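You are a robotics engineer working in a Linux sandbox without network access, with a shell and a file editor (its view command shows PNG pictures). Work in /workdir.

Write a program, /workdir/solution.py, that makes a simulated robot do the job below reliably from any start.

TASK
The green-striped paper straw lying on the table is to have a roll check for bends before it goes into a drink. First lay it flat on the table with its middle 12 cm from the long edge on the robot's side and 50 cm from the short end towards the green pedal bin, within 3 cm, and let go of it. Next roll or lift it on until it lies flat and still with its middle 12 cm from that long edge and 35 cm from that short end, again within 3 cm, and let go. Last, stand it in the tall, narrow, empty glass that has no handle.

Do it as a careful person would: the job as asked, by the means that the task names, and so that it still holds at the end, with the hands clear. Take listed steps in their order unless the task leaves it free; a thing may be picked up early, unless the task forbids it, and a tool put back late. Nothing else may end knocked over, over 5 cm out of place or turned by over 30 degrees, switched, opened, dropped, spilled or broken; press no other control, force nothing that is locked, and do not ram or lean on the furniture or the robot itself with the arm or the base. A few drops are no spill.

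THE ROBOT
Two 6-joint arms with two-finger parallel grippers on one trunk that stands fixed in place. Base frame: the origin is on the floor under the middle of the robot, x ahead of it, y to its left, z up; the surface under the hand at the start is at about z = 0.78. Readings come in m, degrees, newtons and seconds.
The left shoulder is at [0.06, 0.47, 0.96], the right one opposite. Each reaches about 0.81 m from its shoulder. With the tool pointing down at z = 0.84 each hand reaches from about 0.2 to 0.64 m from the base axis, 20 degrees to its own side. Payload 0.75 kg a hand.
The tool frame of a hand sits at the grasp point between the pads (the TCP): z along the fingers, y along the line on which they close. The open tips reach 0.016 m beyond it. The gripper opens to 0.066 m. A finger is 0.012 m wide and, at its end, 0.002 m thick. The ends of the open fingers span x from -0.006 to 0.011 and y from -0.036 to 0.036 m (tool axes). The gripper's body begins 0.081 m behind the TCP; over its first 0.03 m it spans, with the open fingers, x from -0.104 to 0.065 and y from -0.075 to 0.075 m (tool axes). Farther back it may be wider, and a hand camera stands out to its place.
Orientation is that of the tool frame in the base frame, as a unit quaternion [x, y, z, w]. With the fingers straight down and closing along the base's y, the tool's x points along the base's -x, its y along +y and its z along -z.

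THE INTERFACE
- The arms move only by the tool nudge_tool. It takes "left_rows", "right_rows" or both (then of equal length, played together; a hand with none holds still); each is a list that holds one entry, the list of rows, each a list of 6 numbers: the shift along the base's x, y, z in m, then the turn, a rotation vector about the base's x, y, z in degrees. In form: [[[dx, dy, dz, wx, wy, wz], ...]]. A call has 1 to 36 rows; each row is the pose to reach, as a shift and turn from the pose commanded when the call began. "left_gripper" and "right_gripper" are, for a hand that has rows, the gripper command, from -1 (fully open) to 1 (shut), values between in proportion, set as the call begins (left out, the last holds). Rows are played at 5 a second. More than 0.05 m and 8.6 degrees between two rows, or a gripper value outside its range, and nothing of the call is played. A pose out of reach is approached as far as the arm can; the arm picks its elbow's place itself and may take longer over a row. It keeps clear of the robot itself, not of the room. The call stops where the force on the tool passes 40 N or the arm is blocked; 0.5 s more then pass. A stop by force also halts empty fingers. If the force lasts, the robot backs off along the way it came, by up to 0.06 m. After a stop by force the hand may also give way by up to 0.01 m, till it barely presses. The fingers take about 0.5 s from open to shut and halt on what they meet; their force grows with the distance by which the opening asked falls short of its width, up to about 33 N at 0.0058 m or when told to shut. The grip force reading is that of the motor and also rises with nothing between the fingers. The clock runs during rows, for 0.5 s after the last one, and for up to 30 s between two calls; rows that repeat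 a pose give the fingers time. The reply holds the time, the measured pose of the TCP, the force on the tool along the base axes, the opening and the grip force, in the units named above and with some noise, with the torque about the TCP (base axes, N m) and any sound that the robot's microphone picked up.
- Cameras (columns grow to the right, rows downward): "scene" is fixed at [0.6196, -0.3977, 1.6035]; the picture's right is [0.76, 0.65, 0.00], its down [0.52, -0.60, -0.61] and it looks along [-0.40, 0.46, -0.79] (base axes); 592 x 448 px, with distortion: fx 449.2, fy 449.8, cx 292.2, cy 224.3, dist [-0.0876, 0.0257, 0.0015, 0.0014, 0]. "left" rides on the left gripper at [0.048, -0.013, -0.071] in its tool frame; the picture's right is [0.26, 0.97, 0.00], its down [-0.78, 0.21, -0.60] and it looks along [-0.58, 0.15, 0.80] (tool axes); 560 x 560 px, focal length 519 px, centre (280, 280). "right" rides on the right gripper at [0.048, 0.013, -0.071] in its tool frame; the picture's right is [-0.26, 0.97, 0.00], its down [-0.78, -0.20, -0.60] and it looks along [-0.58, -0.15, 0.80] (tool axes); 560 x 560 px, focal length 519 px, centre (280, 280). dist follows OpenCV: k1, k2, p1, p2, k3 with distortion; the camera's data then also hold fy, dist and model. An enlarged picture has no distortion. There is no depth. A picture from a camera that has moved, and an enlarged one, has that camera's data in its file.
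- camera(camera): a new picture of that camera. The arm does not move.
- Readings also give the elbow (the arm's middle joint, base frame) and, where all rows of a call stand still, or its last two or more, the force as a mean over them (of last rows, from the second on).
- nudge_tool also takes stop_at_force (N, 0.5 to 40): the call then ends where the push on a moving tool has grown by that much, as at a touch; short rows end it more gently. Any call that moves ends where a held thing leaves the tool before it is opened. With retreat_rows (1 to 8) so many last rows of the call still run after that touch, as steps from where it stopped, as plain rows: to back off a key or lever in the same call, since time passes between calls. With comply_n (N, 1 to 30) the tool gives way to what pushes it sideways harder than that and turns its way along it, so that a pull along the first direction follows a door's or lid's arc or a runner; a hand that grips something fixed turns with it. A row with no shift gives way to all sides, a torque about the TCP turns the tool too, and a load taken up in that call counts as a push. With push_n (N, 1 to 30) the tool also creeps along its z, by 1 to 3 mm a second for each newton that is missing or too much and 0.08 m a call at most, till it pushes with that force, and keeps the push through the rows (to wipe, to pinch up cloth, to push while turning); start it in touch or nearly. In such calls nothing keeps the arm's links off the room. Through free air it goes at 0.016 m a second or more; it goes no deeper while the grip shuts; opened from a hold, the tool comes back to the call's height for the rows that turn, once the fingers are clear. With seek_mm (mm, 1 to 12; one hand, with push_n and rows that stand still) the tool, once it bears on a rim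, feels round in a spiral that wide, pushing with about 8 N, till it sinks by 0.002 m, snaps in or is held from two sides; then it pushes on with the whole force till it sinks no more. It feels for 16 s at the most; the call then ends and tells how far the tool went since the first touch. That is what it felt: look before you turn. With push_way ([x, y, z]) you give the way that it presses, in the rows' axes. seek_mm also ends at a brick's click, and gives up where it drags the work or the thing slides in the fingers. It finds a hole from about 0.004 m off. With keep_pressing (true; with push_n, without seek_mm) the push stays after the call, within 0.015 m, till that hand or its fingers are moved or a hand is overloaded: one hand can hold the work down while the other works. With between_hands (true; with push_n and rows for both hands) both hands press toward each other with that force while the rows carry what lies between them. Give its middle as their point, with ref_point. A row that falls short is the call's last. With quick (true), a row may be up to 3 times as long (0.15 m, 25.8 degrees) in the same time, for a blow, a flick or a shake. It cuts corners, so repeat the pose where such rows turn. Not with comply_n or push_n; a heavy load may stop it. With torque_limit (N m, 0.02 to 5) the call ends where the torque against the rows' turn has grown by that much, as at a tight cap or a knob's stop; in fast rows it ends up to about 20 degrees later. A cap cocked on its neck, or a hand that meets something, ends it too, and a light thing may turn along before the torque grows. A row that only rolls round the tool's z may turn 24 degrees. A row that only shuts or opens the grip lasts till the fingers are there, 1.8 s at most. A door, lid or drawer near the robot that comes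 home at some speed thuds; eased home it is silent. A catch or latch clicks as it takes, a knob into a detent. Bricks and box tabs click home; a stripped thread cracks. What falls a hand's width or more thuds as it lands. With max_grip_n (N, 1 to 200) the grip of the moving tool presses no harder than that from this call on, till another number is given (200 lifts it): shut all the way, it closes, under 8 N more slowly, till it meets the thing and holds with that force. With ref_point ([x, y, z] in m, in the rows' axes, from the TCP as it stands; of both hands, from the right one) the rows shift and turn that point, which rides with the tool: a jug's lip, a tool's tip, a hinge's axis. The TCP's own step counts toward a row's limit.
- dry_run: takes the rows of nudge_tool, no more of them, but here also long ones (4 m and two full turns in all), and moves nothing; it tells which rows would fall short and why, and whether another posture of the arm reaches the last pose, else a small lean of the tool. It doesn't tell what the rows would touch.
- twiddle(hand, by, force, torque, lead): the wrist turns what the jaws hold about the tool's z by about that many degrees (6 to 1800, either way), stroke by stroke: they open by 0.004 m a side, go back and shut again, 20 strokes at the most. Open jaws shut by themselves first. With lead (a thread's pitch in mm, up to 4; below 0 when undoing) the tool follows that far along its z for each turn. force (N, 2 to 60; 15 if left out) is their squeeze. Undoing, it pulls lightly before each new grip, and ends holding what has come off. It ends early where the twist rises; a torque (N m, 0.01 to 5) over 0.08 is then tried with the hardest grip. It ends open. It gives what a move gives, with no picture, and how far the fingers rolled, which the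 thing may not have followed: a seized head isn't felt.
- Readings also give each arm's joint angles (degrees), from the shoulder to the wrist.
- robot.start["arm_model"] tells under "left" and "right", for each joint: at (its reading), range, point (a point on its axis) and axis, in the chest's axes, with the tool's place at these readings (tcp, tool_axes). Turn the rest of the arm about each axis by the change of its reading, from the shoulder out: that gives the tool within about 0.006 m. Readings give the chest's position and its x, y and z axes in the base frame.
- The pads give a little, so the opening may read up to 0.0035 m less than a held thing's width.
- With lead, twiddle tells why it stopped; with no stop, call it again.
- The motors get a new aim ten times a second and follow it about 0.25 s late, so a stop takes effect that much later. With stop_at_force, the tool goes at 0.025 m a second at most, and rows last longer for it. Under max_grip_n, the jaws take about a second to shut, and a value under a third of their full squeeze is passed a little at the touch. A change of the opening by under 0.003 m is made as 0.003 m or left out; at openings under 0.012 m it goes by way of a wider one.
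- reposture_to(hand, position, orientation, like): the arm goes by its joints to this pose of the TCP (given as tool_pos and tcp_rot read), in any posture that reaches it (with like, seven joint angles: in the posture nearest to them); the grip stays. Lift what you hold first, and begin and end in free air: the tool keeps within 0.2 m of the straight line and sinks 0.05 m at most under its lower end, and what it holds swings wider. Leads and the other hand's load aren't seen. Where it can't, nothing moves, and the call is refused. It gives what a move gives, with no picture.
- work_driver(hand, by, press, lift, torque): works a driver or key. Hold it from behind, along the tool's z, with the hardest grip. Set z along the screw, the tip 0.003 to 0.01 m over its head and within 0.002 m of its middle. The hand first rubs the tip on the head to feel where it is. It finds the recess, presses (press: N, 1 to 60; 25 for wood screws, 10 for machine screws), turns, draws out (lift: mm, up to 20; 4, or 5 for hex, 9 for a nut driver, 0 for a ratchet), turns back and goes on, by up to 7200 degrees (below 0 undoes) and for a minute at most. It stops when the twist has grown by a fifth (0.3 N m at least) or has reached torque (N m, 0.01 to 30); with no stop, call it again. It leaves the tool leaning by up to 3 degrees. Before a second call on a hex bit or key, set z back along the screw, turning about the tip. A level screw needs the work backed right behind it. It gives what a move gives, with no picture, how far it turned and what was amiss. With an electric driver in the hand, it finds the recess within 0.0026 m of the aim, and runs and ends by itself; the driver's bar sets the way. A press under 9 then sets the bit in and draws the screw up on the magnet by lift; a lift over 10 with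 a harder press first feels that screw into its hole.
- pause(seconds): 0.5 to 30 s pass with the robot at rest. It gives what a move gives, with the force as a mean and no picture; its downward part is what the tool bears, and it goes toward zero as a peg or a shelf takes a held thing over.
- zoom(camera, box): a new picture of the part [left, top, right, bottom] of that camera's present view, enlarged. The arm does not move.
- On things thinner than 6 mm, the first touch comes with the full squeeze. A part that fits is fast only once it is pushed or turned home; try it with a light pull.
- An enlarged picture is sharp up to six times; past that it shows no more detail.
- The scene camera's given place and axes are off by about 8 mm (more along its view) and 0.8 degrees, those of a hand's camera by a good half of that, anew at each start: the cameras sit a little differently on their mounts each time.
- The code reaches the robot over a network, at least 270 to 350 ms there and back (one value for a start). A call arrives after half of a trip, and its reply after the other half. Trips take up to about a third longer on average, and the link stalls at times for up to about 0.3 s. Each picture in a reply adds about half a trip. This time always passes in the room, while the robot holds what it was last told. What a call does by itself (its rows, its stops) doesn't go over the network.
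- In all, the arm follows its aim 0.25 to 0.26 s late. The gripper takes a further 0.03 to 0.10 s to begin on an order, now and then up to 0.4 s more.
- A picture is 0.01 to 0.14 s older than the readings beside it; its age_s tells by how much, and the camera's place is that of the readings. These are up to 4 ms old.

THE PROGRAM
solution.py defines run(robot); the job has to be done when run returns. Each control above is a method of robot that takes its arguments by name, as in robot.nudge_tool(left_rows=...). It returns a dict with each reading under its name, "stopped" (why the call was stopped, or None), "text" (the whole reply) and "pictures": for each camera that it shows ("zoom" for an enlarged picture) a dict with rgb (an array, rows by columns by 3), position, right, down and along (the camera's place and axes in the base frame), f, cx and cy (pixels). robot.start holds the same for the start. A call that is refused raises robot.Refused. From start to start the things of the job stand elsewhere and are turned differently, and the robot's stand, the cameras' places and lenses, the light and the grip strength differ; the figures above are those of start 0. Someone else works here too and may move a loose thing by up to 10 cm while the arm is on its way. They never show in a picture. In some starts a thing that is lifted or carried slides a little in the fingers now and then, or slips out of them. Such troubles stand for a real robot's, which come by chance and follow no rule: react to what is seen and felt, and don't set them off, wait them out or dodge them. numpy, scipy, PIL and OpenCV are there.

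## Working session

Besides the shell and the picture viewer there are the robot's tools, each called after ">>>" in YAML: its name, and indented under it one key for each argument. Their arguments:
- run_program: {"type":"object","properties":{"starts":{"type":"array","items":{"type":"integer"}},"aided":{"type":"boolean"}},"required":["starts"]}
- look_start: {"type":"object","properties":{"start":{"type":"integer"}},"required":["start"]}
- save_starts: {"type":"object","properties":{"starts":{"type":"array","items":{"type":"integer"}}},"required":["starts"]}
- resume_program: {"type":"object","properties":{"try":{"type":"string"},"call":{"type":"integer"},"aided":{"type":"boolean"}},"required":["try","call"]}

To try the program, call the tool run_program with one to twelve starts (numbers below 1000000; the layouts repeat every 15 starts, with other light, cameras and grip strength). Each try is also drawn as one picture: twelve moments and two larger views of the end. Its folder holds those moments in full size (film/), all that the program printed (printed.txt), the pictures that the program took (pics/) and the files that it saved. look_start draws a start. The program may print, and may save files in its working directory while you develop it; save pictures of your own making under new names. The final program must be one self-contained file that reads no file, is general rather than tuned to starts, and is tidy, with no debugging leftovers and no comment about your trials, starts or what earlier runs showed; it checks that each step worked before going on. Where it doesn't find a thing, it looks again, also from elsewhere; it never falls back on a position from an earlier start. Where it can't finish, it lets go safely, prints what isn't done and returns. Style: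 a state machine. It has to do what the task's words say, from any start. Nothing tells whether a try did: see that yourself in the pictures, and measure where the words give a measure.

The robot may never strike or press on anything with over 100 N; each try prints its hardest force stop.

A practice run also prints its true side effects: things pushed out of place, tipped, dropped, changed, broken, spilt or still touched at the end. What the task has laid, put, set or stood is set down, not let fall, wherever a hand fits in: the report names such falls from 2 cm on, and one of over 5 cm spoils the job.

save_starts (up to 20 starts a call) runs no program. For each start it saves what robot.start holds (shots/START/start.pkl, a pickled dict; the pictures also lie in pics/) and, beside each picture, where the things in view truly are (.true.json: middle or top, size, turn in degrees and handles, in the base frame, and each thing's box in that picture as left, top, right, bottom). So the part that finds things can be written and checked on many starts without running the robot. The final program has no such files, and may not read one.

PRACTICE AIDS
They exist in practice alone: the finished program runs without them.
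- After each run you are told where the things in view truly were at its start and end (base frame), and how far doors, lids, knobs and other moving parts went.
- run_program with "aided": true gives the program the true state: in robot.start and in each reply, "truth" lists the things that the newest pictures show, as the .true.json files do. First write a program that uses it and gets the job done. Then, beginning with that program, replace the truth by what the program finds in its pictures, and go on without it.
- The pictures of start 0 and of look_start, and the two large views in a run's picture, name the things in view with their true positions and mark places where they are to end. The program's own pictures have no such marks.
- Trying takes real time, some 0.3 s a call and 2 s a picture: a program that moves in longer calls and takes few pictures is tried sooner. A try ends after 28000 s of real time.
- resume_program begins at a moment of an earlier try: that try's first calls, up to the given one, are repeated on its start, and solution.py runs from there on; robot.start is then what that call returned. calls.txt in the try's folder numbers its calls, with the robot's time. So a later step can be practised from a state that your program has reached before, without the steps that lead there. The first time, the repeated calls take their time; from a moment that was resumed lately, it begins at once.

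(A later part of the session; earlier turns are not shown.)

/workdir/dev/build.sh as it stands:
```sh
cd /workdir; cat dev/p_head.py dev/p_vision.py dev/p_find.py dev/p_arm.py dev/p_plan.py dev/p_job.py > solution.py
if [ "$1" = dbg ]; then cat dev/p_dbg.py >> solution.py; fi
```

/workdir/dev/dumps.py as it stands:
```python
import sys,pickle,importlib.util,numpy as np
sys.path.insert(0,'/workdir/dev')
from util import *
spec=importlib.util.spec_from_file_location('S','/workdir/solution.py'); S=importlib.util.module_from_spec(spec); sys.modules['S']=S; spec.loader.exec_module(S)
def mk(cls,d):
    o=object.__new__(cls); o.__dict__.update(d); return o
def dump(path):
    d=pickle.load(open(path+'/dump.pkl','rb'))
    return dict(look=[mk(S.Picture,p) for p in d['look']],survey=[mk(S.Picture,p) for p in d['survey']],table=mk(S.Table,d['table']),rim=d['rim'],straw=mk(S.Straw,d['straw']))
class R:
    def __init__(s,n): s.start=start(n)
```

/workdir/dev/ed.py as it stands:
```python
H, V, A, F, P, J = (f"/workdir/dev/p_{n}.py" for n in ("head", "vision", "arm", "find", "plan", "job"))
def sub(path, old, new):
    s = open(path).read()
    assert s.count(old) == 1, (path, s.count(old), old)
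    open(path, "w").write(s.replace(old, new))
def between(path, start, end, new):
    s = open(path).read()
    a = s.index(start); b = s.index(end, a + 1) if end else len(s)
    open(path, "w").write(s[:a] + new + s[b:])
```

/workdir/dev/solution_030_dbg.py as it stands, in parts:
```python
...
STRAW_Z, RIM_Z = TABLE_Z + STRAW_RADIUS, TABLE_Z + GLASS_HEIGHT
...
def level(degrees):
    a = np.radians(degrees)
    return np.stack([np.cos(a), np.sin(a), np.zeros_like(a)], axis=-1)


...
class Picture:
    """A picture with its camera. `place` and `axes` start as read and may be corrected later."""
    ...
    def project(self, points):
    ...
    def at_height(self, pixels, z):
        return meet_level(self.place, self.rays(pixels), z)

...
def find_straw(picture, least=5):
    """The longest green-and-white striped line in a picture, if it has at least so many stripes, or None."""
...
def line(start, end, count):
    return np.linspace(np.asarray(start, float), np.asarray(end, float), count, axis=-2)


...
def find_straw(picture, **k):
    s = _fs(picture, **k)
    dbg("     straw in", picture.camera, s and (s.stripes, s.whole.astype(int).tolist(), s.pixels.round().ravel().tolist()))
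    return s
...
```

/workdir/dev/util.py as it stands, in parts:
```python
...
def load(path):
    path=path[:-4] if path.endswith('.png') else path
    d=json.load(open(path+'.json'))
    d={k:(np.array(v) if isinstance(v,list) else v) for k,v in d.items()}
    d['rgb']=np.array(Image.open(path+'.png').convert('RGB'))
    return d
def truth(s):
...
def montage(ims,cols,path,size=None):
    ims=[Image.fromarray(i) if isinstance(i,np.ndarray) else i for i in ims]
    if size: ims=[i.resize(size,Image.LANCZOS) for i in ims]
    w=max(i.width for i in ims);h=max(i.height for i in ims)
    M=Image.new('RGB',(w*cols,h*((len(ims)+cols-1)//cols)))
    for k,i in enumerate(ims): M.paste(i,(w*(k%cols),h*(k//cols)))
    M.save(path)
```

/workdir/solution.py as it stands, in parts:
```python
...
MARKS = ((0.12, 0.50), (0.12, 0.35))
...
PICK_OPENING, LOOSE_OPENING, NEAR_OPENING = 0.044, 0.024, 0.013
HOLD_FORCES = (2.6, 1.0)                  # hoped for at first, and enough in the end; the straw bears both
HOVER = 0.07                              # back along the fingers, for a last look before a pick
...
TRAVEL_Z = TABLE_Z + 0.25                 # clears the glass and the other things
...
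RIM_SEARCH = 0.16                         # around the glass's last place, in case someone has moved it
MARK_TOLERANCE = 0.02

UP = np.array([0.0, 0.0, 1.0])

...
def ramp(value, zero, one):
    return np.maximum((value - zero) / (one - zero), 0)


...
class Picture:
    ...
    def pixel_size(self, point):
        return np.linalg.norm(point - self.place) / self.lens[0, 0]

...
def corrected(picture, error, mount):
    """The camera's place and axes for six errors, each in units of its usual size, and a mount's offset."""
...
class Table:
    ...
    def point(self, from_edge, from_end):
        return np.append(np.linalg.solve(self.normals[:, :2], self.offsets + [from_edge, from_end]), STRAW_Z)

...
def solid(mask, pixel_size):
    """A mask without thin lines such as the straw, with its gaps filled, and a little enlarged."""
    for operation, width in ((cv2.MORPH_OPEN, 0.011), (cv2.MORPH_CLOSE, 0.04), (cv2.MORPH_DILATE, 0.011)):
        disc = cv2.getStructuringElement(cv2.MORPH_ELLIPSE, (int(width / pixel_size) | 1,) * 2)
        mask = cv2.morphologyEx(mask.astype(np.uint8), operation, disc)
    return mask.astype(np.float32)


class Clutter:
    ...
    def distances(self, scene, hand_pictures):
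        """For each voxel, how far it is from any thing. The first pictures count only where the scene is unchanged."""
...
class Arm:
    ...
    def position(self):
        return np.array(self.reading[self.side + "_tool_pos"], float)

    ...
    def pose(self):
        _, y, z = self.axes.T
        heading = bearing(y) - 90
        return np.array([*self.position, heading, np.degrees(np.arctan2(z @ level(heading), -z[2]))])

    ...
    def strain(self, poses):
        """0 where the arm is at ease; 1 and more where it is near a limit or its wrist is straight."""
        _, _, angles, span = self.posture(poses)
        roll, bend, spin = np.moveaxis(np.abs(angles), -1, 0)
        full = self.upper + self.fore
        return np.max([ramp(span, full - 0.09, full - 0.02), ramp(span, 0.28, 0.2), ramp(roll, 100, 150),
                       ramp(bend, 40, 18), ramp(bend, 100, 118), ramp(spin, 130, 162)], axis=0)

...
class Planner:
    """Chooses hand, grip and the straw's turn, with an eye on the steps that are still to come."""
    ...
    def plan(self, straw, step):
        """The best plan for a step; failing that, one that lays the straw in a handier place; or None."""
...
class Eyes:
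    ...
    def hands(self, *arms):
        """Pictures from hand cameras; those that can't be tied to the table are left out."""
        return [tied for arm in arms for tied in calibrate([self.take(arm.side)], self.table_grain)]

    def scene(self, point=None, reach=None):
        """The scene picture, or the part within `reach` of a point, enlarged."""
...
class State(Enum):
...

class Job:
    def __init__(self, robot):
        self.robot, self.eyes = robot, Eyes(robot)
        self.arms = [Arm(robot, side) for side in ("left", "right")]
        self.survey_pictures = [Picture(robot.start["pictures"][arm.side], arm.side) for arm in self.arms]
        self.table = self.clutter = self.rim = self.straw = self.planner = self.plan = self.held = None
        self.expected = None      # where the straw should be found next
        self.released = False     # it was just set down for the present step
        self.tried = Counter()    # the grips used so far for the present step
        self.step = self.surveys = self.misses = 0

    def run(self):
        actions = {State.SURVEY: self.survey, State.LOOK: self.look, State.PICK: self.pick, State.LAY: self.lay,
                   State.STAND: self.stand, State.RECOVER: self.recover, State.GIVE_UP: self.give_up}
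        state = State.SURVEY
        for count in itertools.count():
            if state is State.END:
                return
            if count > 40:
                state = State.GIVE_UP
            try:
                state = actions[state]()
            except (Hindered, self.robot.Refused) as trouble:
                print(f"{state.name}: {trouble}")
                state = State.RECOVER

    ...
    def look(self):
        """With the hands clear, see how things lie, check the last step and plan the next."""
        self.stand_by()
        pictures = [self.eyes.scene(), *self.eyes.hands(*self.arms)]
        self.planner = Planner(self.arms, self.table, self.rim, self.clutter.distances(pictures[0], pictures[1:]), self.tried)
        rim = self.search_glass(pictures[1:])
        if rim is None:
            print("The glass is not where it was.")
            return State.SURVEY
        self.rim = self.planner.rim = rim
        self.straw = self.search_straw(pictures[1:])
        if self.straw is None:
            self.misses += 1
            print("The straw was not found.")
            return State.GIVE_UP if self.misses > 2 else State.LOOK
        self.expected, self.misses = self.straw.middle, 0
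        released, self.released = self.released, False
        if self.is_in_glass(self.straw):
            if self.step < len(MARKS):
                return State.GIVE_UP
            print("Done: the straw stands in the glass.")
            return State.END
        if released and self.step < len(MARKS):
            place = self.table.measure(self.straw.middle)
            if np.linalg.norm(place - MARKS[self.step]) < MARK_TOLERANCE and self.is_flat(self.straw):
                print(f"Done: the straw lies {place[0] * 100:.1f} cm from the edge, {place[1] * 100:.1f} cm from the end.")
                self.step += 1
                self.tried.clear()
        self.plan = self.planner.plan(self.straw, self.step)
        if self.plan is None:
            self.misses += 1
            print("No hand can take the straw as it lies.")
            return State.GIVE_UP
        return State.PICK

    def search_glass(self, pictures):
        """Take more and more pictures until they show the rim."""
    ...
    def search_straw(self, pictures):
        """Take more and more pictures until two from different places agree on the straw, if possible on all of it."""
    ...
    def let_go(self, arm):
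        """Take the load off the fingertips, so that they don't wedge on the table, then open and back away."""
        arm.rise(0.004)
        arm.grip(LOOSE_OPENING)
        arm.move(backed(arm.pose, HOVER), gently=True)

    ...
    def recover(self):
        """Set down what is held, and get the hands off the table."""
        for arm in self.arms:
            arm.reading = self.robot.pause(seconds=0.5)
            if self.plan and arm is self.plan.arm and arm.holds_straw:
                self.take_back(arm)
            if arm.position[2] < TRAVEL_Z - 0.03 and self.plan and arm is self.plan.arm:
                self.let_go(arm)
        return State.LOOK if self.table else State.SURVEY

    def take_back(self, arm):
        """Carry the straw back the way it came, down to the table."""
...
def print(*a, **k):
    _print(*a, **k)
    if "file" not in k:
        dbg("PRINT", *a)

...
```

```bash
cd /workdir; python3 dev/summ.py 31; for s in 0 1 7 9; do echo s$s; grep -A14 "INJECT drop[ut]" runs/031_start$s/dbg.txt | grep -E "TRUTH|INJECT" | cut -c1-120 | tail -3; grep -E "^.{12} -- plan" runs/031_start$s/dbg.txt | tail -1 | cut -c1-200; done
```

```text
s0 L0: SUR0 LOO15 l/0.072/0/sw PIC20 "INJECT droplay0" "LAY: what was held has left the tool" REC63 LOO68 l/-0.03/10 PIC76 LAY112 (true 11.8,50.0 z0.783 age5) LOO134 "lies 12.2, 49.8" l/-0.06/-20 PIC141 LAY179 (true 11.6,34.3 z0.783 age4) LOO207 "lies 12.1, 34.1" r/-0.072/0 PIC215 "INJECT dropup" "STAND: what was held has left the tool" REC251 LOO256 r/-0.072/0/sw PIC265 STA298 LOO316 "stands in the glass."
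s1 L1: SUR0 LOO15 l/0.0/0 PIC20 LAY60 (true 11.6,49.7 z0.783 age6) LOO86 "lies 12.1, 49.6" l/0.072/10 PIC96 "INJECT droplay1" "LAY: what was held has left the tool" REC157 LOO162 l/0.06/10 PIC172 LAY218 (true 11.7,34.7 z0.783 age1) LOO246 "lies 12.1, 34.6" r/0.072/10 PIC254 "INJECT dropturn" "STAND: what was held has left the tool" REC303 LOO305 r/-0.072/-10 PIC311 STA344 LOO361 "stands in the glass."
s2 L2: SUR0 LOO16 l/0.03/10 PIC21 LAY67 (true 11.5,49.7 z0.783 age1) LOO90 "lies 11.9, 49.9" r/-0.03/10 PIC97 LAY130 (true 11.8,34.7 z0.783 age1) LOO151 "lies 12.2, 35.0" r/-0.072/-10 PIC158 "INJECT dropover" "STAND: what was held has left the tool" REC208 LOO210 "stands in the glass."
s3 L3: SUR0 LOO15 l/0.06/10 "INJECT far0" l/0.06/10/sw PIC20 "PICK: the straw has been moved" REC25 LOO30 l/-0.06/-10 PIC38 LAY76 (true 11.5,49.8 z0.783 age6) LOO96 "lies 11.9, 49.5" r/0.072/10 "INJECT near1" l/0.06/20 PIC104 LAY133 (true 11.7,35.2 z0.783 age1) LOO150 "lies 11.9, 35.2" r/-0.072/0 "INJECT along2" r/-0.072/0 PIC158 "PICK: the straw is not where it was" REC163 LOO168 r/0.072/10 PIC176 STA210 LOO227 "stands in the glass."
s4 L4: SUR0 LOO15 l/0.0/0 "INJECT along0" l/0.0/0 PIC23 "PICK: the straw has been moved" REC28 LOO33 l/0.03/0 PIC40 LAY76 (true 11.6,49.8 z0.783 age6) LOO100 "lies 12.1, 49.7" l/0.072/10 "INJECT mid1" l/0.06/20 PIC110 "PICK: the straw has been moved" REC115 LOO120 l/0.072/10 PIC130 LAY180 (true 11.5,34.8 z0.783 age6) LOO207 "lies 12.0, 34.6" r/-0.072/0 PIC215 "INJECT glassstand" STA253 LOO272 "stands in the glass."
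s5 L5: SUR0 LOO15 l/-0.03/0 PIC20 "INJECT slide0" LAY63 (true 11.5,50.1 z0.783 age7) LOO89 "lies 11.9, 49.8" r/0.072/20 PIC97 "INJECT slide1" LAY138 "INJECT glasslook1" (true 11.8,35.6 z0.783 age1) LOO159 "lies 12.0, 35.3" r/-0.072/0 PIC168 "INJECT slide2" STA207 LOO224 "stands in the glass."
s7 L7: SUR0 LOO15 l/0.0/0 "INJECT glasspick0" PIC20 "PICK: the glass has been moved" REC22 LOO24 l/0.03/0 PIC30 LAY66 (true 11.5,49.7 z0.783 age1) LOO87 "lies 12.0, 49.6" l/0.072/10 PIC95 LAY138 (true 11.5,35.1 z0.783 age5) LOO157 "lies 11.9, 35.1" r/0.072/10 "INJECT near2" r/0.072/10 PIC165 "INJECT dropturn" "STAND: what was held has left the tool" REC199 LOO201 l/0.06/10/sw PIC207 LAY244 (true 14.5,45.0 z0.783 age5) LOO264 r/0.072/0 PIC271 STA318 LOO334 "stands in the glass."
s9 L9: SUR0 LOO15 l/0.03/10 PIC23 LAY69 (true 11.4,50.0 z0.783 age5) LOO91 "lies 12.0, 50.1" l/0.072/20 "INJECT along1" l/0.072/20 PIC102 "PICK: the straw has been moved" REC107 LOO112 l/0.06/20 PIC123 LAY167 (true 11.6,34.4 z0.783 age3) LOO191 "lies 12.0, 34.6" r/-0.072/0 "INJECT far2" r/-0.072/-10 PIC199 "PICK: the straw has been moved" REC204 LOO209 r/-0.072/0 PIC216 "INJECT dropup" "STAND: what was held has left the tool" REC265 LOO270 r/0.072/10 PIC276 STA325 LOO341 "stands in the glass."
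s0
[248  319.3] PRINT INJECT dropup
[249  321.7]    TRUTH straw [0.306, -0.099, 0.945] -115.0 24 [0.936, 0.954]
[250  323.4]    TRUTH straw [0.305, -0.1, 0.783] -115.0 23 [0.779, 0.787]
[265  343.8] -- plan right off -0.072 sweep [-0.02, 0.01] pick [ 0.3205 -0.0296  0.796  64.2571  0.    ] end [  0.3581  -0.1717   1.148  120.      90.    ] target None rim [ 0.3516 -0.1605  0.9295] ma
s1
[300  400.2] PRINT INJECT dropturn
[301  405.5]    TRUTH straw [0.364, -0.137, 1.054] -40.0 42 [0.992, 1.117]
[302  407.2]    TRUTH straw [0.359, -0.132, 0.783] -42.0 23 [0.779, 0.787]
[311  415.9] -- plan right off -0.072 sweep [0.01, 0.01] pick [  0.3156  -0.0621   0.7954 137.5554 -10.    ] end [  0.3665  -0.1989   1.1502 120.      80.    ] target None rim [ 0.3603 -0.1882  0.9287
s7
[196  268.3] PRINT INJECT dropturn
[197  273.9]    TRUTH straw [0.379, -0.139, 1.054] -47.0 42 [0.991, 1.117]
[198  275.5]    TRUTH straw [0.345, -0.076, 0.783] -54.0 23 [0.779, 0.787]
[271  372.9] -- plan right off 0.072 sweep [-0.0, -0.0] pick [ 0.4008 -0.0297  0.7961 90.0847  0.    ] end [  0.3954  -0.1907   1.143  180.     -90.    ] target None rim [ 0.4084 -0.1907  0.9294] mark
s9
[262  372.2] PRINT INJECT dropup
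[263  374.7]    TRUTH straw [0.361, -0.127, 0.935] -74.0 23 [0.922, 0.947]
[264  376.4]    TRUTH straw [0.361, -0.126, 0.783] -74.0 23 [0.779, 0.787]
[276  388.4] -- plan right off 0.072 sweep [-0.0, -0.0] pick [  0.3405  -0.056    0.7962 286.5648  10.    ] end [  0.4597  -0.1665   1.1453 285.     -80.    ] target None rim [ 0.4562 -0.1537  0.9297]
```

```bash
cd /workdir; cat > /tmp/e.py <<'EOF'
import sys; sys.path.insert(0,'/workdir/dev')
from ed import *
sub(H,'# hoped for at first, and enough in the end; the straw bears both','# sought in the first and in the last stage of closing; the straw bears both')
sub(J,'''            self.misses += 1
            print("No hand can take the straw as it lies.")''','''            print("No hand can take the straw as it lies.")''')
sub(J,'''            if self.step < len(MARKS):
                return State.GIVE_UP
''','''            if self.step < len(MARKS):
                print("The straw is in the glass before its roll check.")
                return State.GIVE_UP
''')
sub(J,'''            if self.plan and arm is self.plan.arm and arm.holds_straw:
                self.take_back(arm)
            if arm.position[2] < TRAVEL_Z - 0.03 and self.plan and arm is self.plan.arm:
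                self.let_go(arm)
''','''            if self.plan and arm is self.plan.arm:
                if arm.holds_straw:
                    self.take_back(arm)
                if arm.position[2] < TRAVEL_Z - 0.03:
                    self.let_go(arm)
''')
sub(J,'''class Job:
    def __init__''','''class Job:
    """The state machine. Each state is a method that returns the next state; any trouble leads to RECOVER."""

    def __init__''')
sub(J,'if count > 40:','if count > MAX_STATES:')
sub(H,'MARK_TOLERANCE = 0.02\n','MARK_TOLERANCE = 0.02\nMAX_STATES = 60                           # the whole job takes 11 when nothing goes wrong\n')
EOF
python3 /tmp/e.py; sh dev/build.sh; python3 -m pyflakes solution.py 2>&1 | head; python3 - <<'EOF'
import ast,re,collections
src=open('/workdir/solution.py').read()
t=ast.parse(src)
names=collections.Counter(re.findall(r'[A-Za-z_][A-Za-z_0-9]*',src))
defs=set()
for n in ast.walk(t):
    if isinstance(n,(ast.FunctionDef,ast.ClassDef)): defs.add(n.name)
    elif isinstance(n,ast.Name) and isinstance(n.ctx,ast.Store): defs.add(n.id)
    elif isinstance(n,ast.Attribute) and isinstance(n.ctx,ast.Store): defs.add(n.attr)
    elif isinstance(n,ast.alias): defs.add(n.asname or n.name)
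    elif isinstance(n,ast.arg): defs.add(n.arg)
print('used once:',[d for d in defs if names[d]<2])
print('lines',src.count('\n'),'longest',sorted((len(l),i+1) for i,l in enumerate(src.split('\n')))[-8:])
print([l for l in src.split('\n') if re.search(r'open\(|dbg|truth|trial|debug|start [0-9]|layout',l)])
EOF
```

```text
python3.13: No module named pyflakes
used once: ['TIP_REACH']
lines 1386 longest [(121, 507), (121, 1364), (122, 860), (123, 535), (123, 1093), (123, 1124), (125, 512), (126, 1102)]
[]
```

```bash
cd /workdir; sed -i '/^TIP_REACH = /d' dev/p_head.py; sh dev/build.sh; awk 'length>120{print FILENAME": "FNR": "$0}' dev/p_head.py dev/p_vision.py dev/p_find.py dev/p_arm.py dev/p_plan.py dev/p_job.py
```

```text
dev/p_vision.py: 134:         return [corrected(p, error, mounts[:3] if p.camera == "left" else mounts[3:]) for p, error in zip(pictures, own)]
dev/p_find.py: 137:     white = (between[:, 0] > 1.25 * np.maximum(stripe[1:, 0], stripe[:-1, 0])) & (between.min(1) > 0.65 * between.max(1))
dev/p_find.py: 268:         """How many pictures show a colour at each voxel that isn't the table's, and where one sees the table through it.
dev/p_find.py: 273:         strip = np.array([[self.table.point(u, v) for u in np.arange(0.02, 0.26, 0.02)] for v in np.arange(0.05, 0.9, 0.02)])
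dev/p_find.py: 296:         changed = solid(np.abs(change - np.median(change)).max(axis=2) > 0.3, scene.pixel_size(self.table.point(0.3, 0.5)))
dev/p_plan.py: 82:         tight = np.stack([arm.strain(poses), ramp(glass, 0.05, 0.012), ramp(stand, 0.04, 0.015), ramp(table, 0.04, 0.02)])
dev/p_job.py: 120:         self.eyes.table_grain = (on_top * grains.sum(axis=0) / np.maximum((grains != 0).sum(axis=0), 1)).astype(np.float32)
dev/p_job.py: 129:         self.planner = Planner(self.arms, self.table, self.rim, self.clutter.distances(pictures[0], pictures[1:]), self.tried)
dev/p_job.py: 151:                 print(f"Done: the straw lies {place[0] * 100:.1f} cm from the edge, {place[1] * 100:.1f} cm from the end.")
dev/p_job.py: 391:         if self.plan.target is None and np.linalg.norm(end[:3] - arm.position) < 0.25 and abs(end[4] - arm.pose[4]) < 25:
```

```bash
cd /workdir; cat > /tmp/e.py <<'EOF'
import sys; sys.path.insert(0,'/workdir/dev')
from ed import *
sub(V,'''        return [corrected(p, error, mounts[:3] if p.camera == "left" else mounts[3:]) for p, error in zip(pictures, own)]
''','''        return [corrected(picture, error, mounts[:3] if picture.camera == "left" else mounts[3:])
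                for picture, error in zip(pictures, own)]
''')
sub(F,'''    white = (between[:, 0] > 1.25 * np.maximum(stripe[1:, 0], stripe[:-1, 0])) & (between.min(1) > 0.65 * between.max(1))
''','''    white = between[:, 0] > 1.25 * np.maximum(stripe[1:, 0], stripe[:-1, 0])
    white &= between.min(axis=1) > 0.65 * between.max(axis=1)
''')
sub(F,"How many pictures show a colour at each voxel that isn't the table's, and where one sees the table through it.","For each voxel, how many pictures show a foreign colour there, and whether one shows the table through it.")
sub(F,'''        strip = np.array([[self.table.point(u, v) for u in np.arange(0.02, 0.26, 0.02)] for v in np.arange(0.05, 0.9, 0.02)])
''','''        strip = np.array([[self.table.point(u, v) for u in np.arange(0.02, 0.26, 0.02)]
                          for v in np.arange(0.05, 0.9, 0.02)])
''')
sub(F,'''        changed = solid(np.abs(change - np.median(change)).max(axis=2) > 0.3, scene.pixel_size(self.table.point(0.3, 0.5)))
''','''        changed = np.abs(change - np.median(change)).max(axis=2) > 0.3
        changed = solid(changed, scene.pixel_size(self.table.point(0.3, 0.5)))
''')
sub(P,'''        tight = np.stack([arm.strain(poses), ramp(glass, 0.05, 0.012), ramp(stand, 0.04, 0.015), ramp(table, 0.04, 0.02)])
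''','''        tight = np.stack([arm.strain(poses), ramp(glass, 0.05, 0.012), ramp(stand, 0.04, 0.015),
                          ramp(table, 0.04, 0.02)])
''')
sub(J,'''        self.eyes.table_grain = (on_top * grains.sum(axis=0) / np.maximum((grains != 0).sum(axis=0), 1)).astype(np.float32)
''','''        mean_grain = grains.sum(axis=0) / np.maximum((grains != 0).sum(axis=0), 1)
        self.eyes.table_grain = (on_top * mean_grain).astype(np.float32)
''')
sub(J,'''        pictures = [self.eyes.scene(), *self.eyes.hands(*self.arms)]
        self.planner = Planner(self.arms, self.table, self.rim, self.clutter.distances(pictures[0], pictures[1:]), self.tried)
        rim = self.search_glass(pictures[1:])
''','''        scene, pictures = self.eyes.scene(), self.eyes.hands(*self.arms)
        self.planner = Planner(self.arms, self.table, self.rim, self.clutter.distances(scene, pictures), self.tried)
        rim = self.search_glass(pictures)
''')
sub(J,'self.search_straw(pictures[1:])','self.search_straw(pictures)')
sub(J,'''                print(f"Done: the straw lies {place[0] * 100:.1f} cm from the edge, {place[1] * 100:.1f} cm from the end.")
''','''                print("Done: the straw lies {:.1f} cm from the edge, {:.1f} cm from the end.".format(*100 * place))
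''')
sub(J,'''        if self.plan.target is None and np.linalg.norm(end[:3] - arm.position) < 0.25 and abs(end[4] - arm.pose[4]) < 25:
''','''        at_end = np.linalg.norm(end[:3] - arm.position) < 0.25 and abs(end[4] - arm.pose[4]) < 25
        if self.plan.target is None and at_end:
''')
EOF
python3 /tmp/e.py; sh dev/build.sh; awk 'length>120' solution.py; python3 -c "
import importlib.util,sys
spec=importlib.util.spec_from_file_location('S','/workdir/solution.py'); S=importlib.util.module_from_spec(spec); sys.modules['S']=S; spec.loader.exec_module(S); print('ok')
import numpy as np; place=np.array([.12,.5]); print('{:.1f} {:.1f}'.format(*100 * place))"; tail -5 solution.py; cp solution.py dev/solution_final1.py; md5sum solution.py
```

```text
ok
12.0 50.0
        return State.END


def run(robot):
    Job(robot).run()
c5f7d096b868c096ee495698015cf559  solution.py
```

>>> run_program:
  starts: [47,48,49,50,51,52,53,54,55,56,57,58]

```text
start 47: the program ran to its end; ended at 351 s after 250 calls; force stops 0; side effects: none; picture: runs/032_start47/film.png
truly, at the start (base frame, m): paper straw middle [0.373, 0.083, 0.783], turned -90.0 degrees; table front strip top [0.325, 0.25, 0.78], turned -90.0 degrees; tall glass middle [0.393, -0.282, 0.855], turned -74.0 degrees; artificial flower bunch middle [0.594, 0.057, 0.877], turned -90.0 degrees; dial middle [0.57, -0.44, 0.828], turned to 0.0 degrees (shut 0.0, open 355.0); kitchen timer middle [0.57, -0.44, 0.797], turned -90.0 degrees; teaspoon middle [0.57, -0.34, 0.787], turned 5.0 degrees; woven flower basket middle [0.607, 0.065, 0.826], turned -90.0 degrees; spoon middle [0.6, -0.17, 0.789], turned -4.0 degrees; bar spoon middle [0.64, -0.295, 0.784], turned -2.0 degrees
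truly, at the end (base frame, m): paper straw middle [0.382, -0.296, 0.891], turned 38.0 degrees; table front strip top [0.325, 0.25, 0.78], turned -90.0 degrees; tall glass top [0.393, -0.282, 0.794], turned -74.0 degrees; tall glass middle [0.393, -0.282, 0.855], turned -74.0 degrees; dial middle [0.57, -0.44, 0.828], turned to 0.0 degrees (shut 0.0, open 355.0); kitchen timer middle [0.57, -0.44, 0.797], turned -90.0 degrees; glass mug middle [0.562, 0.682, 0.846], turned 110.0 degrees; teaspoon middle [0.57, -0.34, 0.787], turned 5.0 degrees
truly, parts that move: dial turns from 0 (shut) to 355 (open) degrees: 0 at the start, 0 to 0 on the way, 0 at the end
Done: the straw lies 12.0 cm from the edge, 49.6 cm from the end.
Done: the straw lies 12.3 cm from the edge, 35.3 cm from the end.
Done: the straw stands in the glass.

start 48: the program ran to its end; ended at 273 s after 207 calls; force stops 0; side effects: none; picture: runs/032_start48/film.png
truly, at the start (base frame, m): paper straw middle [0.451, 0.21, 0.783], turned -90.0 degrees; table front strip top [0.375, 0.35, 0.78], turned -90.0 degrees; tall glass middle [0.453, -0.167, 0.855], turned -106.0 degrees; artificial flower bunch middle [0.644, 0.158, 0.877], turned -90.0 degrees; teaspoon middle [0.619, -0.24, 0.787], turned 5.0 degrees; spoon middle [0.649, -0.07, 0.789], turned -4.0 degrees; dial middle [0.619, -0.34, 0.828], turned to 0.0 degrees (shut 0.0, open 355.0); kitchen timer middle [0.619, -0.34, 0.797], turned -90.0 degrees; woven flower basket middle [0.657, 0.165, 0.826], turned -90.0 degrees; serving spoon middle [0.679, -0.135, 0.791], turned 3.0 degrees; bar spoon middle [0.689, -0.195, 0.784], turned -2.0 degrees
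truly, at the end (base frame, m): paper straw middle [0.441, -0.181, 0.891], turned 45.0 degrees; table front strip top [0.375, 0.35, 0.78], turned -90.0 degrees; tall glass top [0.453, -0.167, 0.794], turned -106.0 degrees; tall glass middle [0.453, -0.167, 0.855], turned -106.0 degrees; dial middle [0.619, -0.34, 0.828], turned to 0.0 degrees (shut 0.0, open 355.0)
truly, parts that move: dial turns from 0 (shut) to 355 (open) degrees: 0 at the start, 0 to 0 on the way, 0 at the end
Done: the straw lies 12.0 cm from the edge, 49.6 cm from the end.
Done: the straw lies 12.2 cm from the edge, 34.7 cm from the end.
Done: the straw stands in the glass.

start 49: the program ran to its end; ended at 334 s after 246 calls; force stops 0; side effects: none; picture: runs/032_start49/film.png
truly, at the start (base frame, m): paper straw middle [0.298, 0.106, 0.783], turned -90.0 degrees; table front strip top [0.325, 0.3, 0.78], turned -90.0 degrees; tall glass top [0.372, -0.247, 0.794], turned 100.0 degrees; tall glass middle [0.372, -0.247, 0.855], turned 100.0 degrees; artificial flower bunch middle [0.594, 0.107, 0.877], turned -90.0 degrees; woven flower basket middle [0.607, 0.115, 0.826], turned -90.0 degrees; teaspoon middle [0.54, -0.32, 0.787], turned 5.0 degrees; dial middle [0.54, -0.42, 0.828], turned to 0.0 degrees (shut 0.0, open 355.0); spoon middle [0.57, -0.15, 0.789], turned -4.0 degrees; clear plastic tub middle [0.6, 0.3, 0.812], turned -88.0 degrees; kitchen timer middle [0.54, -0.42, 0.797], turned -90.0 degrees; coconut jelly middle [0.599, 0.3, 0.79]; serving spoon middle [0.6, -0.215, 0.791], turned 3.0 degrees; bar spoon middle [0.61, -0.275, 0.784], turned -2.0 degrees; ice cube middle [0.722, -0.145, 0.796], turned -145.0 degrees
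truly, at the end (base frame, m): paper straw middle [0.355, -0.253, 0.891], turned 25.0 degrees; table front strip top [0.325, 0.3, 0.78], turned -90.0 degrees; tall glass top [0.372, -0.247, 0.794], turned 100.0 degrees; tall glass middle [0.372, -0.247, 0.855], turned 100.0 degrees; dial middle [0.54, -0.42, 0.828], turned to 0.0 degrees (shut 0.0, open 355.0); kitchen timer middle [0.54, -0.42, 0.797], turned -90.0 degrees; teaspoon middle [0.54, -0.32, 0.787], turned 5.0 degrees; clear plastic tub middle [0.6, 0.3, 0.812], turned -88.0 degrees; coconut jelly middle [0.599, 0.3, 0.79]
truly, parts that move: dial turns from 0 (shut) to 355 (open) degrees: 0 at the start, 0 to 0 on the way, 0 at the end
Done: the straw lies 12.1 cm from the edge, 49.7 cm from the end.
Done: the straw lies 11.9 cm from the edge, 35.1 cm from the end.
Done: the straw stands in the glass.

start 50: the program ran to its end; ended at 328 s after 241 calls; force stops 0; side effects: none; picture: runs/032_start50/film.png
truly, at the start (base frame, m): paper straw middle [0.438, 0.217, 0.783], turned -90.0 degrees; table front strip top [0.425, 0.35, 0.78], turned -90.0 degrees; tall glass middle [0.496, -0.122, 0.855], turned -129.0 degrees; teaspoon middle [0.64, -0.279, 0.787], turned 5.0 degrees; spoon middle [0.67, -0.109, 0.789], turned -4.0 degrees; dial middle [0.64, -0.379, 0.828], turned to 0.0 degrees (shut 0.0, open 355.0); kitchen timer middle [0.64, -0.379, 0.797], turned -90.0 degrees; serving spoon middle [0.7, -0.174, 0.791], turned 3.0 degrees; bar spoon middle [0.71, -0.234, 0.784], turned -2.0 degrees; artificial flower bunch middle [0.694, 0.157, 0.877], turned -90.0 degrees
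truly, at the end (base frame, m): paper straw middle [0.503, -0.141, 0.892], turned -61.0 degrees; table front strip top [0.425, 0.35, 0.78], turned -90.0 degrees; tall glass top [0.496, -0.122, 0.794], turned -129.0 degrees; dial middle [0.64, -0.379, 0.828], turned to 0.0 degrees (shut 0.0, open 355.0)
truly, parts that move: dial turns from 0 (shut) to 355 (open) degrees: 0 at the start, 0 to 0 on the way, 0 at the end
Done: the straw lies 11.9 cm from the edge, 50.0 cm from the end.
Done: the straw lies 12.2 cm from the edge, 35.2 cm from the end.
Done: the straw stands in the glass.

start 51: the program ran to its end; ended at 368 s after 257 calls; force stops 0; side effects: none; picture: runs/032_start51/film.png
truly, at the start (base frame, m): paper straw middle [0.516, 0.046, 0.783], turned -90.0 degrees; table front strip top [0.425, 0.3, 0.78], turned -90.0 degrees; tall glass middle [0.417, -0.204, 0.855], turned 27.0 degrees; artificial flower bunch middle [0.694, 0.107, 0.877], turned -90.0 degrees; woven flower basket middle [0.707, 0.115, 0.826], turned -90.0 degrees; spoon middle [0.67, -0.091, 0.789], turned -4.0 degrees
truly, at the end (base frame, m): paper straw middle [0.42, -0.186, 0.891], turned 57.0 degrees; table front strip top [0.425, 0.3, 0.78], turned -90.0 degrees; tall glass top [0.417, -0.204, 0.794], turned 27.0 degrees; tall glass middle [0.417, -0.204, 0.855], turned 27.0 degrees; dial middle [0.64, -0.361, 0.828], turned to 0.0 degrees (shut 0.0, open 355.0)
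truly, parts that move: dial turns from 0 (shut) to 355 (open) degrees: 0 at the start, 0 to 0 on the way, 0 at the end
Done: the straw lies 11.7 cm from the edge, 49.8 cm from the end.
Done: the straw lies 12.2 cm from the edge, 34.9 cm from the end.
Done: the straw stands in the glass.

start 52: the program ran to its end; ended at 313 s after 231 calls; force stops 0; side effects: none; picture: runs/032_start52/film.png
truly, at the start (base frame, m): paper straw middle [0.414, 0.243, 0.783], turned -90.0 degrees; table front strip top [0.375, 0.35, 0.78], turned -90.0 degrees; tall glass middle [0.406, -0.189, 0.855], turned 159.0 degrees; dial middle [0.59, -0.292, 0.828], turned to 0.0 degrees (shut 0.0, open 355.0); teaspoon middle [0.59, -0.192, 0.787], turned 5.0 degrees; kitchen timer middle [0.59, -0.292, 0.797], turned -90.0 degrees; artificial flower bunch middle [0.644, 0.157, 0.877], turned -90.0 degrees; spoon middle [0.62, -0.022, 0.789], turned -4.0 degrees; bar spoon middle [0.66, -0.147, 0.784], turned -2.0 degrees; serving spoon middle [0.65, -0.087, 0.791], turned 3.0 degrees; woven flower basket middle [0.657, 0.165, 0.826], turned -90.0 degrees; clear plastic tub middle [0.65, 0.35, 0.812], turned -88.0 degrees; coconut jelly middle [0.649, 0.35, 0.79]; ice cube middle [0.772, -0.017, 0.796], turned -145.0 degrees
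truly, at the end (base frame, m): paper straw middle [0.4, -0.205, 0.891], turned 54.0 degrees; table front strip top [0.375, 0.35, 0.78], turned -90.0 degrees; tall glass top [0.406, -0.189, 0.794], turned 159.0 degrees; tall glass middle [0.406, -0.189, 0.855], turned 159.0 degrees; dial middle [0.59, -0.292, 0.828], turned to 0.0 degrees (shut 0.0, open 355.0); kitchen timer middle [0.59, -0.292, 0.797], turned -90.0 degrees
truly, parts that move: dial turns from 0 (shut) to 355 (open) degrees: 0 at the start, 0 to 0 on the way, 0 at the end
Done: the straw lies 11.7 cm from the edge, 49.9 cm from the end.
Done: the straw lies 12.0 cm from the edge, 35.0 cm from the end.
Done: the straw stands in the glass.

start 53: the program ran to its end; ended at 411 s after 294 calls; force stops 0; side effects: none; picture: runs/032_start53/film.png
truly, at the start (base frame, m): paper straw middle [0.405, 0.245, 0.783], turned -90.0 degrees; table front strip top [0.325, 0.3, 0.78], turned -90.0 degrees; tall glass top [0.308, -0.174, 0.794], turned 73.0 degrees; tall glass middle [0.308, -0.174, 0.855], turned 73.0 degrees; dial middle [0.54, -0.358, 0.828], turned to 0.0 degrees (shut 0.0, open 355.0); teaspoon middle [0.54, -0.258, 0.787], turned 5.0 degrees; kitchen timer middle [0.54, -0.358, 0.797], turned -90.0 degrees; spoon middle [0.57, -0.088, 0.789], turned -4.0 degrees; artificial flower bunch middle [0.594, 0.108, 0.877], turned -90.0 degrees; bar spoon middle [0.61, -0.213, 0.784], turned -2.0 degrees; serving spoon middle [0.6, -0.153, 0.791], turned 3.0 degrees; woven flower basket middle [0.607, 0.115, 0.826], turned -90.0 degrees; ice cube middle [0.722, -0.083, 0.796], turned -145.0 degrees; clear plastic tub middle [0.6, 0.3, 0.812], turned -88.0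 degrees; coconut jelly middle [0.599, 0.3, 0.79]; ice cube middle [0.722, -0.042, 0.796], turned 143.0 degrees
truly, at the end (base frame, m): paper straw middle [0.309, -0.172, 0.893], turned -164.0 degrees; table front strip top [0.325, 0.3, 0.78], turned -90.0 degrees; tall glass top [0.308, -0.174, 0.794], turned 73.0 degrees; tall glass middle [0.308, -0.174, 0.855], turned 73.0 degrees; dial middle [0.54, -0.358, 0.828], turned to 0.0 degrees (shut 0.0, open 355.0); kitchen timer middle [0.54, -0.358, 0.797], turned -90.0 degrees; clear plastic tub middle [0.6, 0.3, 0.812], turned -88.0 degrees
truly, parts that move: dial turns from 0 (shut) to 355 (open) degrees: 0 at the start, 0 to 0 on the way, 0 at the end
Done: the straw lies 11.7 cm from the edge, 49.5 cm from the end.
Done: the straw lies 12.7 cm from the edge, 36.1 cm from the end.
Done: the straw stands in the glass.

start 54: the program ran to its end; ended at 382 s after 267 calls; force stops 0; side effects: none; picture: runs/032_start54/film.png
truly, at the start (base frame, m): paper straw middle [0.42, 0.108, 0.783], turned -90.0 degrees; table front strip top [0.375, 0.3, 0.78], turned -90.0 degrees; tall glass middle [0.456, -0.153, 0.855], turned 111.0 degrees; artificial flower bunch middle [0.644, 0.108, 0.877], turned -90.0 degrees; woven flower basket middle [0.657, 0.115, 0.826], turned -90.0 degrees; clear plastic tub middle [0.65, 0.3, 0.812], turned -88.0 degrees; coconut jelly middle [0.649, 0.3, 0.79]
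truly, at the end (base frame, m): paper straw middle [0.46, -0.152, 0.893], turned -131.0 degrees; table front strip top [0.375, 0.3, 0.78], turned -90.0 degrees; tall glass top [0.456, -0.153, 0.794], turned 111.0 degrees; dial middle [0.59, -0.344, 0.828], turned to 0.0 degrees (shut 0.0, open 355.0); tall glass middle [0.456, -0.153, 0.855], turned 111.0 degrees; kitchen timer middle [0.59, -0.344, 0.797], turned -90.0 degrees
truly, parts that move: dial turns from 0 (shut) to 355 (open) degrees: 0 at the start, 0 to 0 on the way, 0 at the end
Done: the straw lies 11.9 cm from the edge, 49.7 cm from the end.
Done: the straw lies 12.3 cm from the edge, 34.7 cm from the end.
Done: the straw stands in the glass.

start 55: the program ran to its end; ended at 363 s after 262 calls; force stops 0; side effects: none; picture: runs/032_start55/film.png
truly, at the start (base frame, m): paper straw middle [0.492, 0.026, 0.783], turned -90.0 degrees; table front strip top [0.375, 0.3, 0.78], turned -90.0 degrees; tall glass top [0.454, -0.15, 0.794], turned -110.0 degrees; tall glass middle [0.454, -0.15, 0.855], turned -110.0 degrees; artificial flower bunch middle [0.644, 0.107, 0.877], turned -90.0 degrees; dial middle [0.622, -0.39, 0.828], turned to 0.0 degrees (shut 0.0, open 355.0); woven flower basket middle [0.657, 0.115, 0.826], turned -90.0 degrees; teaspoon middle [0.622, -0.29, 0.787], turned 5.0 degrees; kitchen timer middle [0.622, -0.39, 0.797], turned -90.0 degrees; clear plastic tub middle [0.65, 0.3, 0.812], turned -88.0 degrees; coconut jelly middle [0.649, 0.3, 0.79]; spoon middle [0.652, -0.12, 0.789], turned -4.0 degrees
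truly, at the end (base frame, m): paper straw middle [0.445, -0.165, 0.891], turned 59.0 degrees; table front strip top [0.375, 0.3, 0.78], turned -90.0 degrees; tall glass top [0.454, -0.15, 0.794], turned -110.0 degrees; tall glass middle [0.454, -0.15, 0.855], turned -110.0 degrees; dial middle [0.622, -0.39, 0.828], turned to 0.0 degrees (shut 0.0, open 355.0); kitchen timer middle [0.622, -0.39, 0.797], turned -90.0 degrees
truly, parts that move: dial turns from 0 (shut) to 355 (open) degrees: 0 at the start, 0 to 0 on the way, 0 at the end
Done: the straw lies 12.3 cm from the edge, 49.5 cm from the end.
Done: the straw lies 12.3 cm from the edge, 34.6 cm from the end.
Done: the straw stands in the glass.

start 56: the program ran to its end; ended at 301 s after 231 calls; force stops 0; side effects: none; picture: runs/032_start56/film.png
truly, at the start (base frame, m): paper straw middle [0.316, 0.257, 0.783], turned -90.0 degrees; table front strip top [0.375, 0.35, 0.78], turned -90.0 degrees; tall glass middle [0.375, -0.215, 0.855], turned 143.0 degrees; artificial flower bunch middle [0.644, 0.158, 0.877], turned -90.0 degrees; dial middle [0.59, -0.297, 0.828], turned to 0.0 degrees (shut 0.0, open 355.0); teaspoon middle [0.59, -0.197, 0.787], turned 5.0 degrees; kitchen timer middle [0.59, -0.297, 0.797], turned -90.0 degrees; woven flower basket middle [0.657, 0.165, 0.826], turned -90.0 degrees; spoon middle [0.62, -0.027, 0.789], turned -4.0 degrees; bar spoon middle [0.66, -0.152, 0.784], turned -2.0 degrees; clear plastic tub middle [0.65, 0.35, 0.812], turned -88.0 degrees
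truly, at the end (base frame, m): paper straw middle [0.378, -0.233, 0.891], turned 75.0 degrees; table front strip top [0.375, 0.35, 0.78], turned -90.0 degrees; tall glass top [0.375, -0.215, 0.794], turned 143.0 degrees; tall glass middle [0.375, -0.215, 0.855], turned 143.0 degrees; dial middle [0.59, -0.297, 0.828], turned to 0.0 degrees (shut 0.0, open 355.0); kitchen timer middle [0.59, -0.297, 0.797], turned -90.0 degrees
truly, parts that move: dial turns from 0 (shut) to 355 (open) degrees: 0 at the start, 0 to 0 on the way, 0 at the end
Done: the straw lies 12.0 cm from the edge, 49.5 cm from the end.
Done: the straw lies 12.2 cm from the edge, 34.4 cm from the end.
Done: the straw stands in the glass.

start 57: the program ran to its end; ended at 317 s after 227 calls; force stops 0; side effects: none; picture: runs/032_start57/film.png
truly, at the start (base frame, m): paper straw middle [0.432, 0.132, 0.783], turned -90.0 degrees; table front strip top [0.375, 0.3, 0.78], turned -90.0 degrees; tall glass middle [0.456, -0.248, 0.855], turned -17.0 degrees; dial middle [0.59, -0.338, 0.828], turned to 0.0 degrees (shut 0.0, open 355.0); teaspoon middle [0.59, -0.238, 0.787], turned 5.0 degrees; kitchen timer middle [0.59, -0.338, 0.797], turned -90.0 degrees; spoon middle [0.62, -0.068, 0.789], turned -4.0 degrees; artificial flower bunch middle [0.644, 0.107, 0.877], turned -90.0 degrees; bar spoon middle [0.66, -0.193, 0.784], turned -2.0 degrees; serving spoon middle [0.65, -0.133, 0.791], turned 3.0 degrees
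truly, at the end (base frame, m): paper straw middle [0.47, -0.261, 0.891], turned 146.0 degrees; table front strip top [0.375, 0.3, 0.78], turned -90.0 degrees; tall glass top [0.456, -0.248, 0.794], turned -17.0 degrees; tall glass middle [0.456, -0.248, 0.855], turned -17.0 degrees; dial middle [0.59, -0.338, 0.828], turned to 0.0 degrees (shut 0.0, open 355.0); kitchen timer middle [0.59, -0.338, 0.797], turned -90.0 degrees
truly, parts that move: dial turns from 0 (shut) to 355 (open) degrees: 0 at the start, 0 to 0 on the way, 0 at the end; kitchen scale tare button slides from 0 (shut) to 2 (open) mm: -0 at the start, -0 to -0 on the way, -0 at the end
Done: the straw lies 11.8 cm from the edge, 49.7 cm from the end.
Done: the straw lies 11.9 cm from the edge, 34.6 cm from the end.
Done: the straw stands in the glass.

start 58: the program ran to its end; ended at 296 s after 211 calls; force stops 0; side effects: none; picture: runs/032_start58/film.png
truly, at the start (base frame, m): paper straw middle [0.498, 0.128, 0.783], turned -90.0 degrees; table front strip top [0.425, 0.3, 0.78], turned -90.0 degrees; tall glass top [0.5, -0.198, 0.794], turned -11.0 degrees; tall glass middle [0.5, -0.198, 0.855], turned -11.0 degrees; artificial flower bunch middle [0.694, 0.107, 0.877], turned -90.0 degrees; woven flower basket middle [0.707, 0.115, 0.826], turned -90.0 degrees
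truly, at the end (base frame, m): paper straw middle [0.483, -0.19, 0.891], turned -179.0 degrees; table front strip top [0.425, 0.3, 0.78], turned -90.0 degrees; tall glass top [0.5, -0.198, 0.794], turned -11.0 degrees; tall glass middle [0.5, -0.198, 0.855], turned -11.0 degrees; dial middle [0.64, -0.36, 0.828], turned to 0.0 degrees (shut 0.0, open 355.0)
truly, parts that move: dial turns from 0 (shut) to 355 (open) degrees: 0 at the start, 0 to 0 on the way, 0 at the end
Done: the straw lies 11.5 cm from the edge, 50.1 cm from the end.
Done: the straw lies 12.1 cm from the edge, 35.6 cm from the end.
Done: the straw stands in the glass.
```

```bash
cd /workdir/dev; cat > verify.py <<'EOF'
# independent check of the two lays: raw scene camera, offset fixed by the straw's true start place
from dumps import *
from S import *
from PIL import ImageDraw
tiles=[]
for d in sorted(glob.glob(f'/workdir/runs/{int(sys.argv[1]):03d}_*'),key=lambda d:int(d.split('start')[1])):
    s=int(d.split('start')[1]); T=truth(s); edge=np.array(T['edge']); first=np.array(T['paper straw']['centre'])
    fs=sorted(glob.glob(d+'/pics/*.png'),key=lambda f:int(os.path.basename(f).split('_')[0]))
    kind=[f[:-4].split('_')[-1] for f in fs]
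    looks=[k for k in range(len(fs)-2) if kind[k:k+3]==['scene','left','right']]
    off=None; txt=[]; row=[]
    for n,k in enumerate(looks):
        zs=[]
        for j in range(k+3,min(k+14,looks[n+1] if n+1<len(looks) else len(fs))):
            if kind[j]=='zoom': zs.append(fs[j])
        found=None
        for f in zs[1:3]+[fs[k]]:
            P=Picture(load(f),'scene'); seen=find_straw(P)
            if seen:
                e=P.at_height(seen.pixels,STRAW_Z)
                if abs(np.linalg.norm(e[0]-e[1])-0.197)<0.014: found=(f,P,e); break
        if n==len(looks)-1:
            row.append(Image.open(zs[0]).convert('RGB')); break
        if not found:
            txt.append('hidden'); 
            if n: row.append(Image.open(zs[min(1,len(zs)-1)]).convert('RGB'))
            continue
        f,P,e=found; m=e.mean(0)
        if n==0: off=m-first; continue
        o=off if off is not None else np.zeros(3)
        p=100*((m-o)[:2]-edge); txt.append(f'{p[0]:.1f},{p[1]:.1f}'+('' if off is not None else '(raw)'))
        im=Image.open(f).convert('RGB'); dr=ImageDraw.Draw(im)
        for v in (0.5,0.35):
            c=np.array([edge[0]+0.12,edge[1]+v,STRAW_Z])+o
            dr.line([tuple(q) for q in P.project(c+0.03*level(np.arange(0,361,10.)))],fill=(255,0,255),width=2)
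        row.append(im)
    print(s,len(looks),'looks',txt)
    for im in row[-3:]:
        im=im.resize((320,242)); ImageDraw.Draw(im).text((4,4),str(s),fill=(255,255,0)); tiles.append(im)
montage(tiles,6,'/tmp/verify.png')
EOF
python3 verify.py 32
```

```text
47 5 looks ['hidden', '17.9,57.7(raw)', '12.8,48.2(raw)', '13.1,34.2(raw)']
48 5 looks ['hidden', '18.8,63.0(raw)', '11.0,51.4(raw)', '11.2,36.1(raw)']
49 5 looks ['hidden', '6.8,56.2(raw)', '9.2,49.6(raw)', '9.3,35.2(raw)']
50 5 looks ['hidden', '12.5,62.7(raw)', '10.8,50.2(raw)', '11.4,35.2(raw)']
51 5 looks ['hidden', '21.7,48.8(raw)', '12.4,48.7(raw)', '13.0,33.8(raw)']
52 5 looks ['hidden', '15.0,64.3(raw)', '10.4,49.5(raw)', '10.6,34.4(raw)']
53 5 looks ['hidden', '20.1,69.1(raw)', '11.7,48.7(raw)', '12.6,35.4(raw)']
54 5 looks ['hidden', '16.2,56.8(raw)', '11.2,50.0(raw)', '11.7,34.6(raw)']
55 5 looks ['hidden', '22.8,46.9(raw)', '11.3,48.7(raw)', '11.1,33.7(raw)']
56 5 looks ['hidden', '5.6,68.7(raw)', '11.3,51.7(raw)', '11.5,36.2(raw)']
57 5 looks ['hidden', '17.8,59.4(raw)', '11.6,50.3(raw)', 'hidden']
58 5 looks ['hidden', '19.1,61.0(raw)', '10.8,52.4(raw)', '11.2,37.4(raw)']
```

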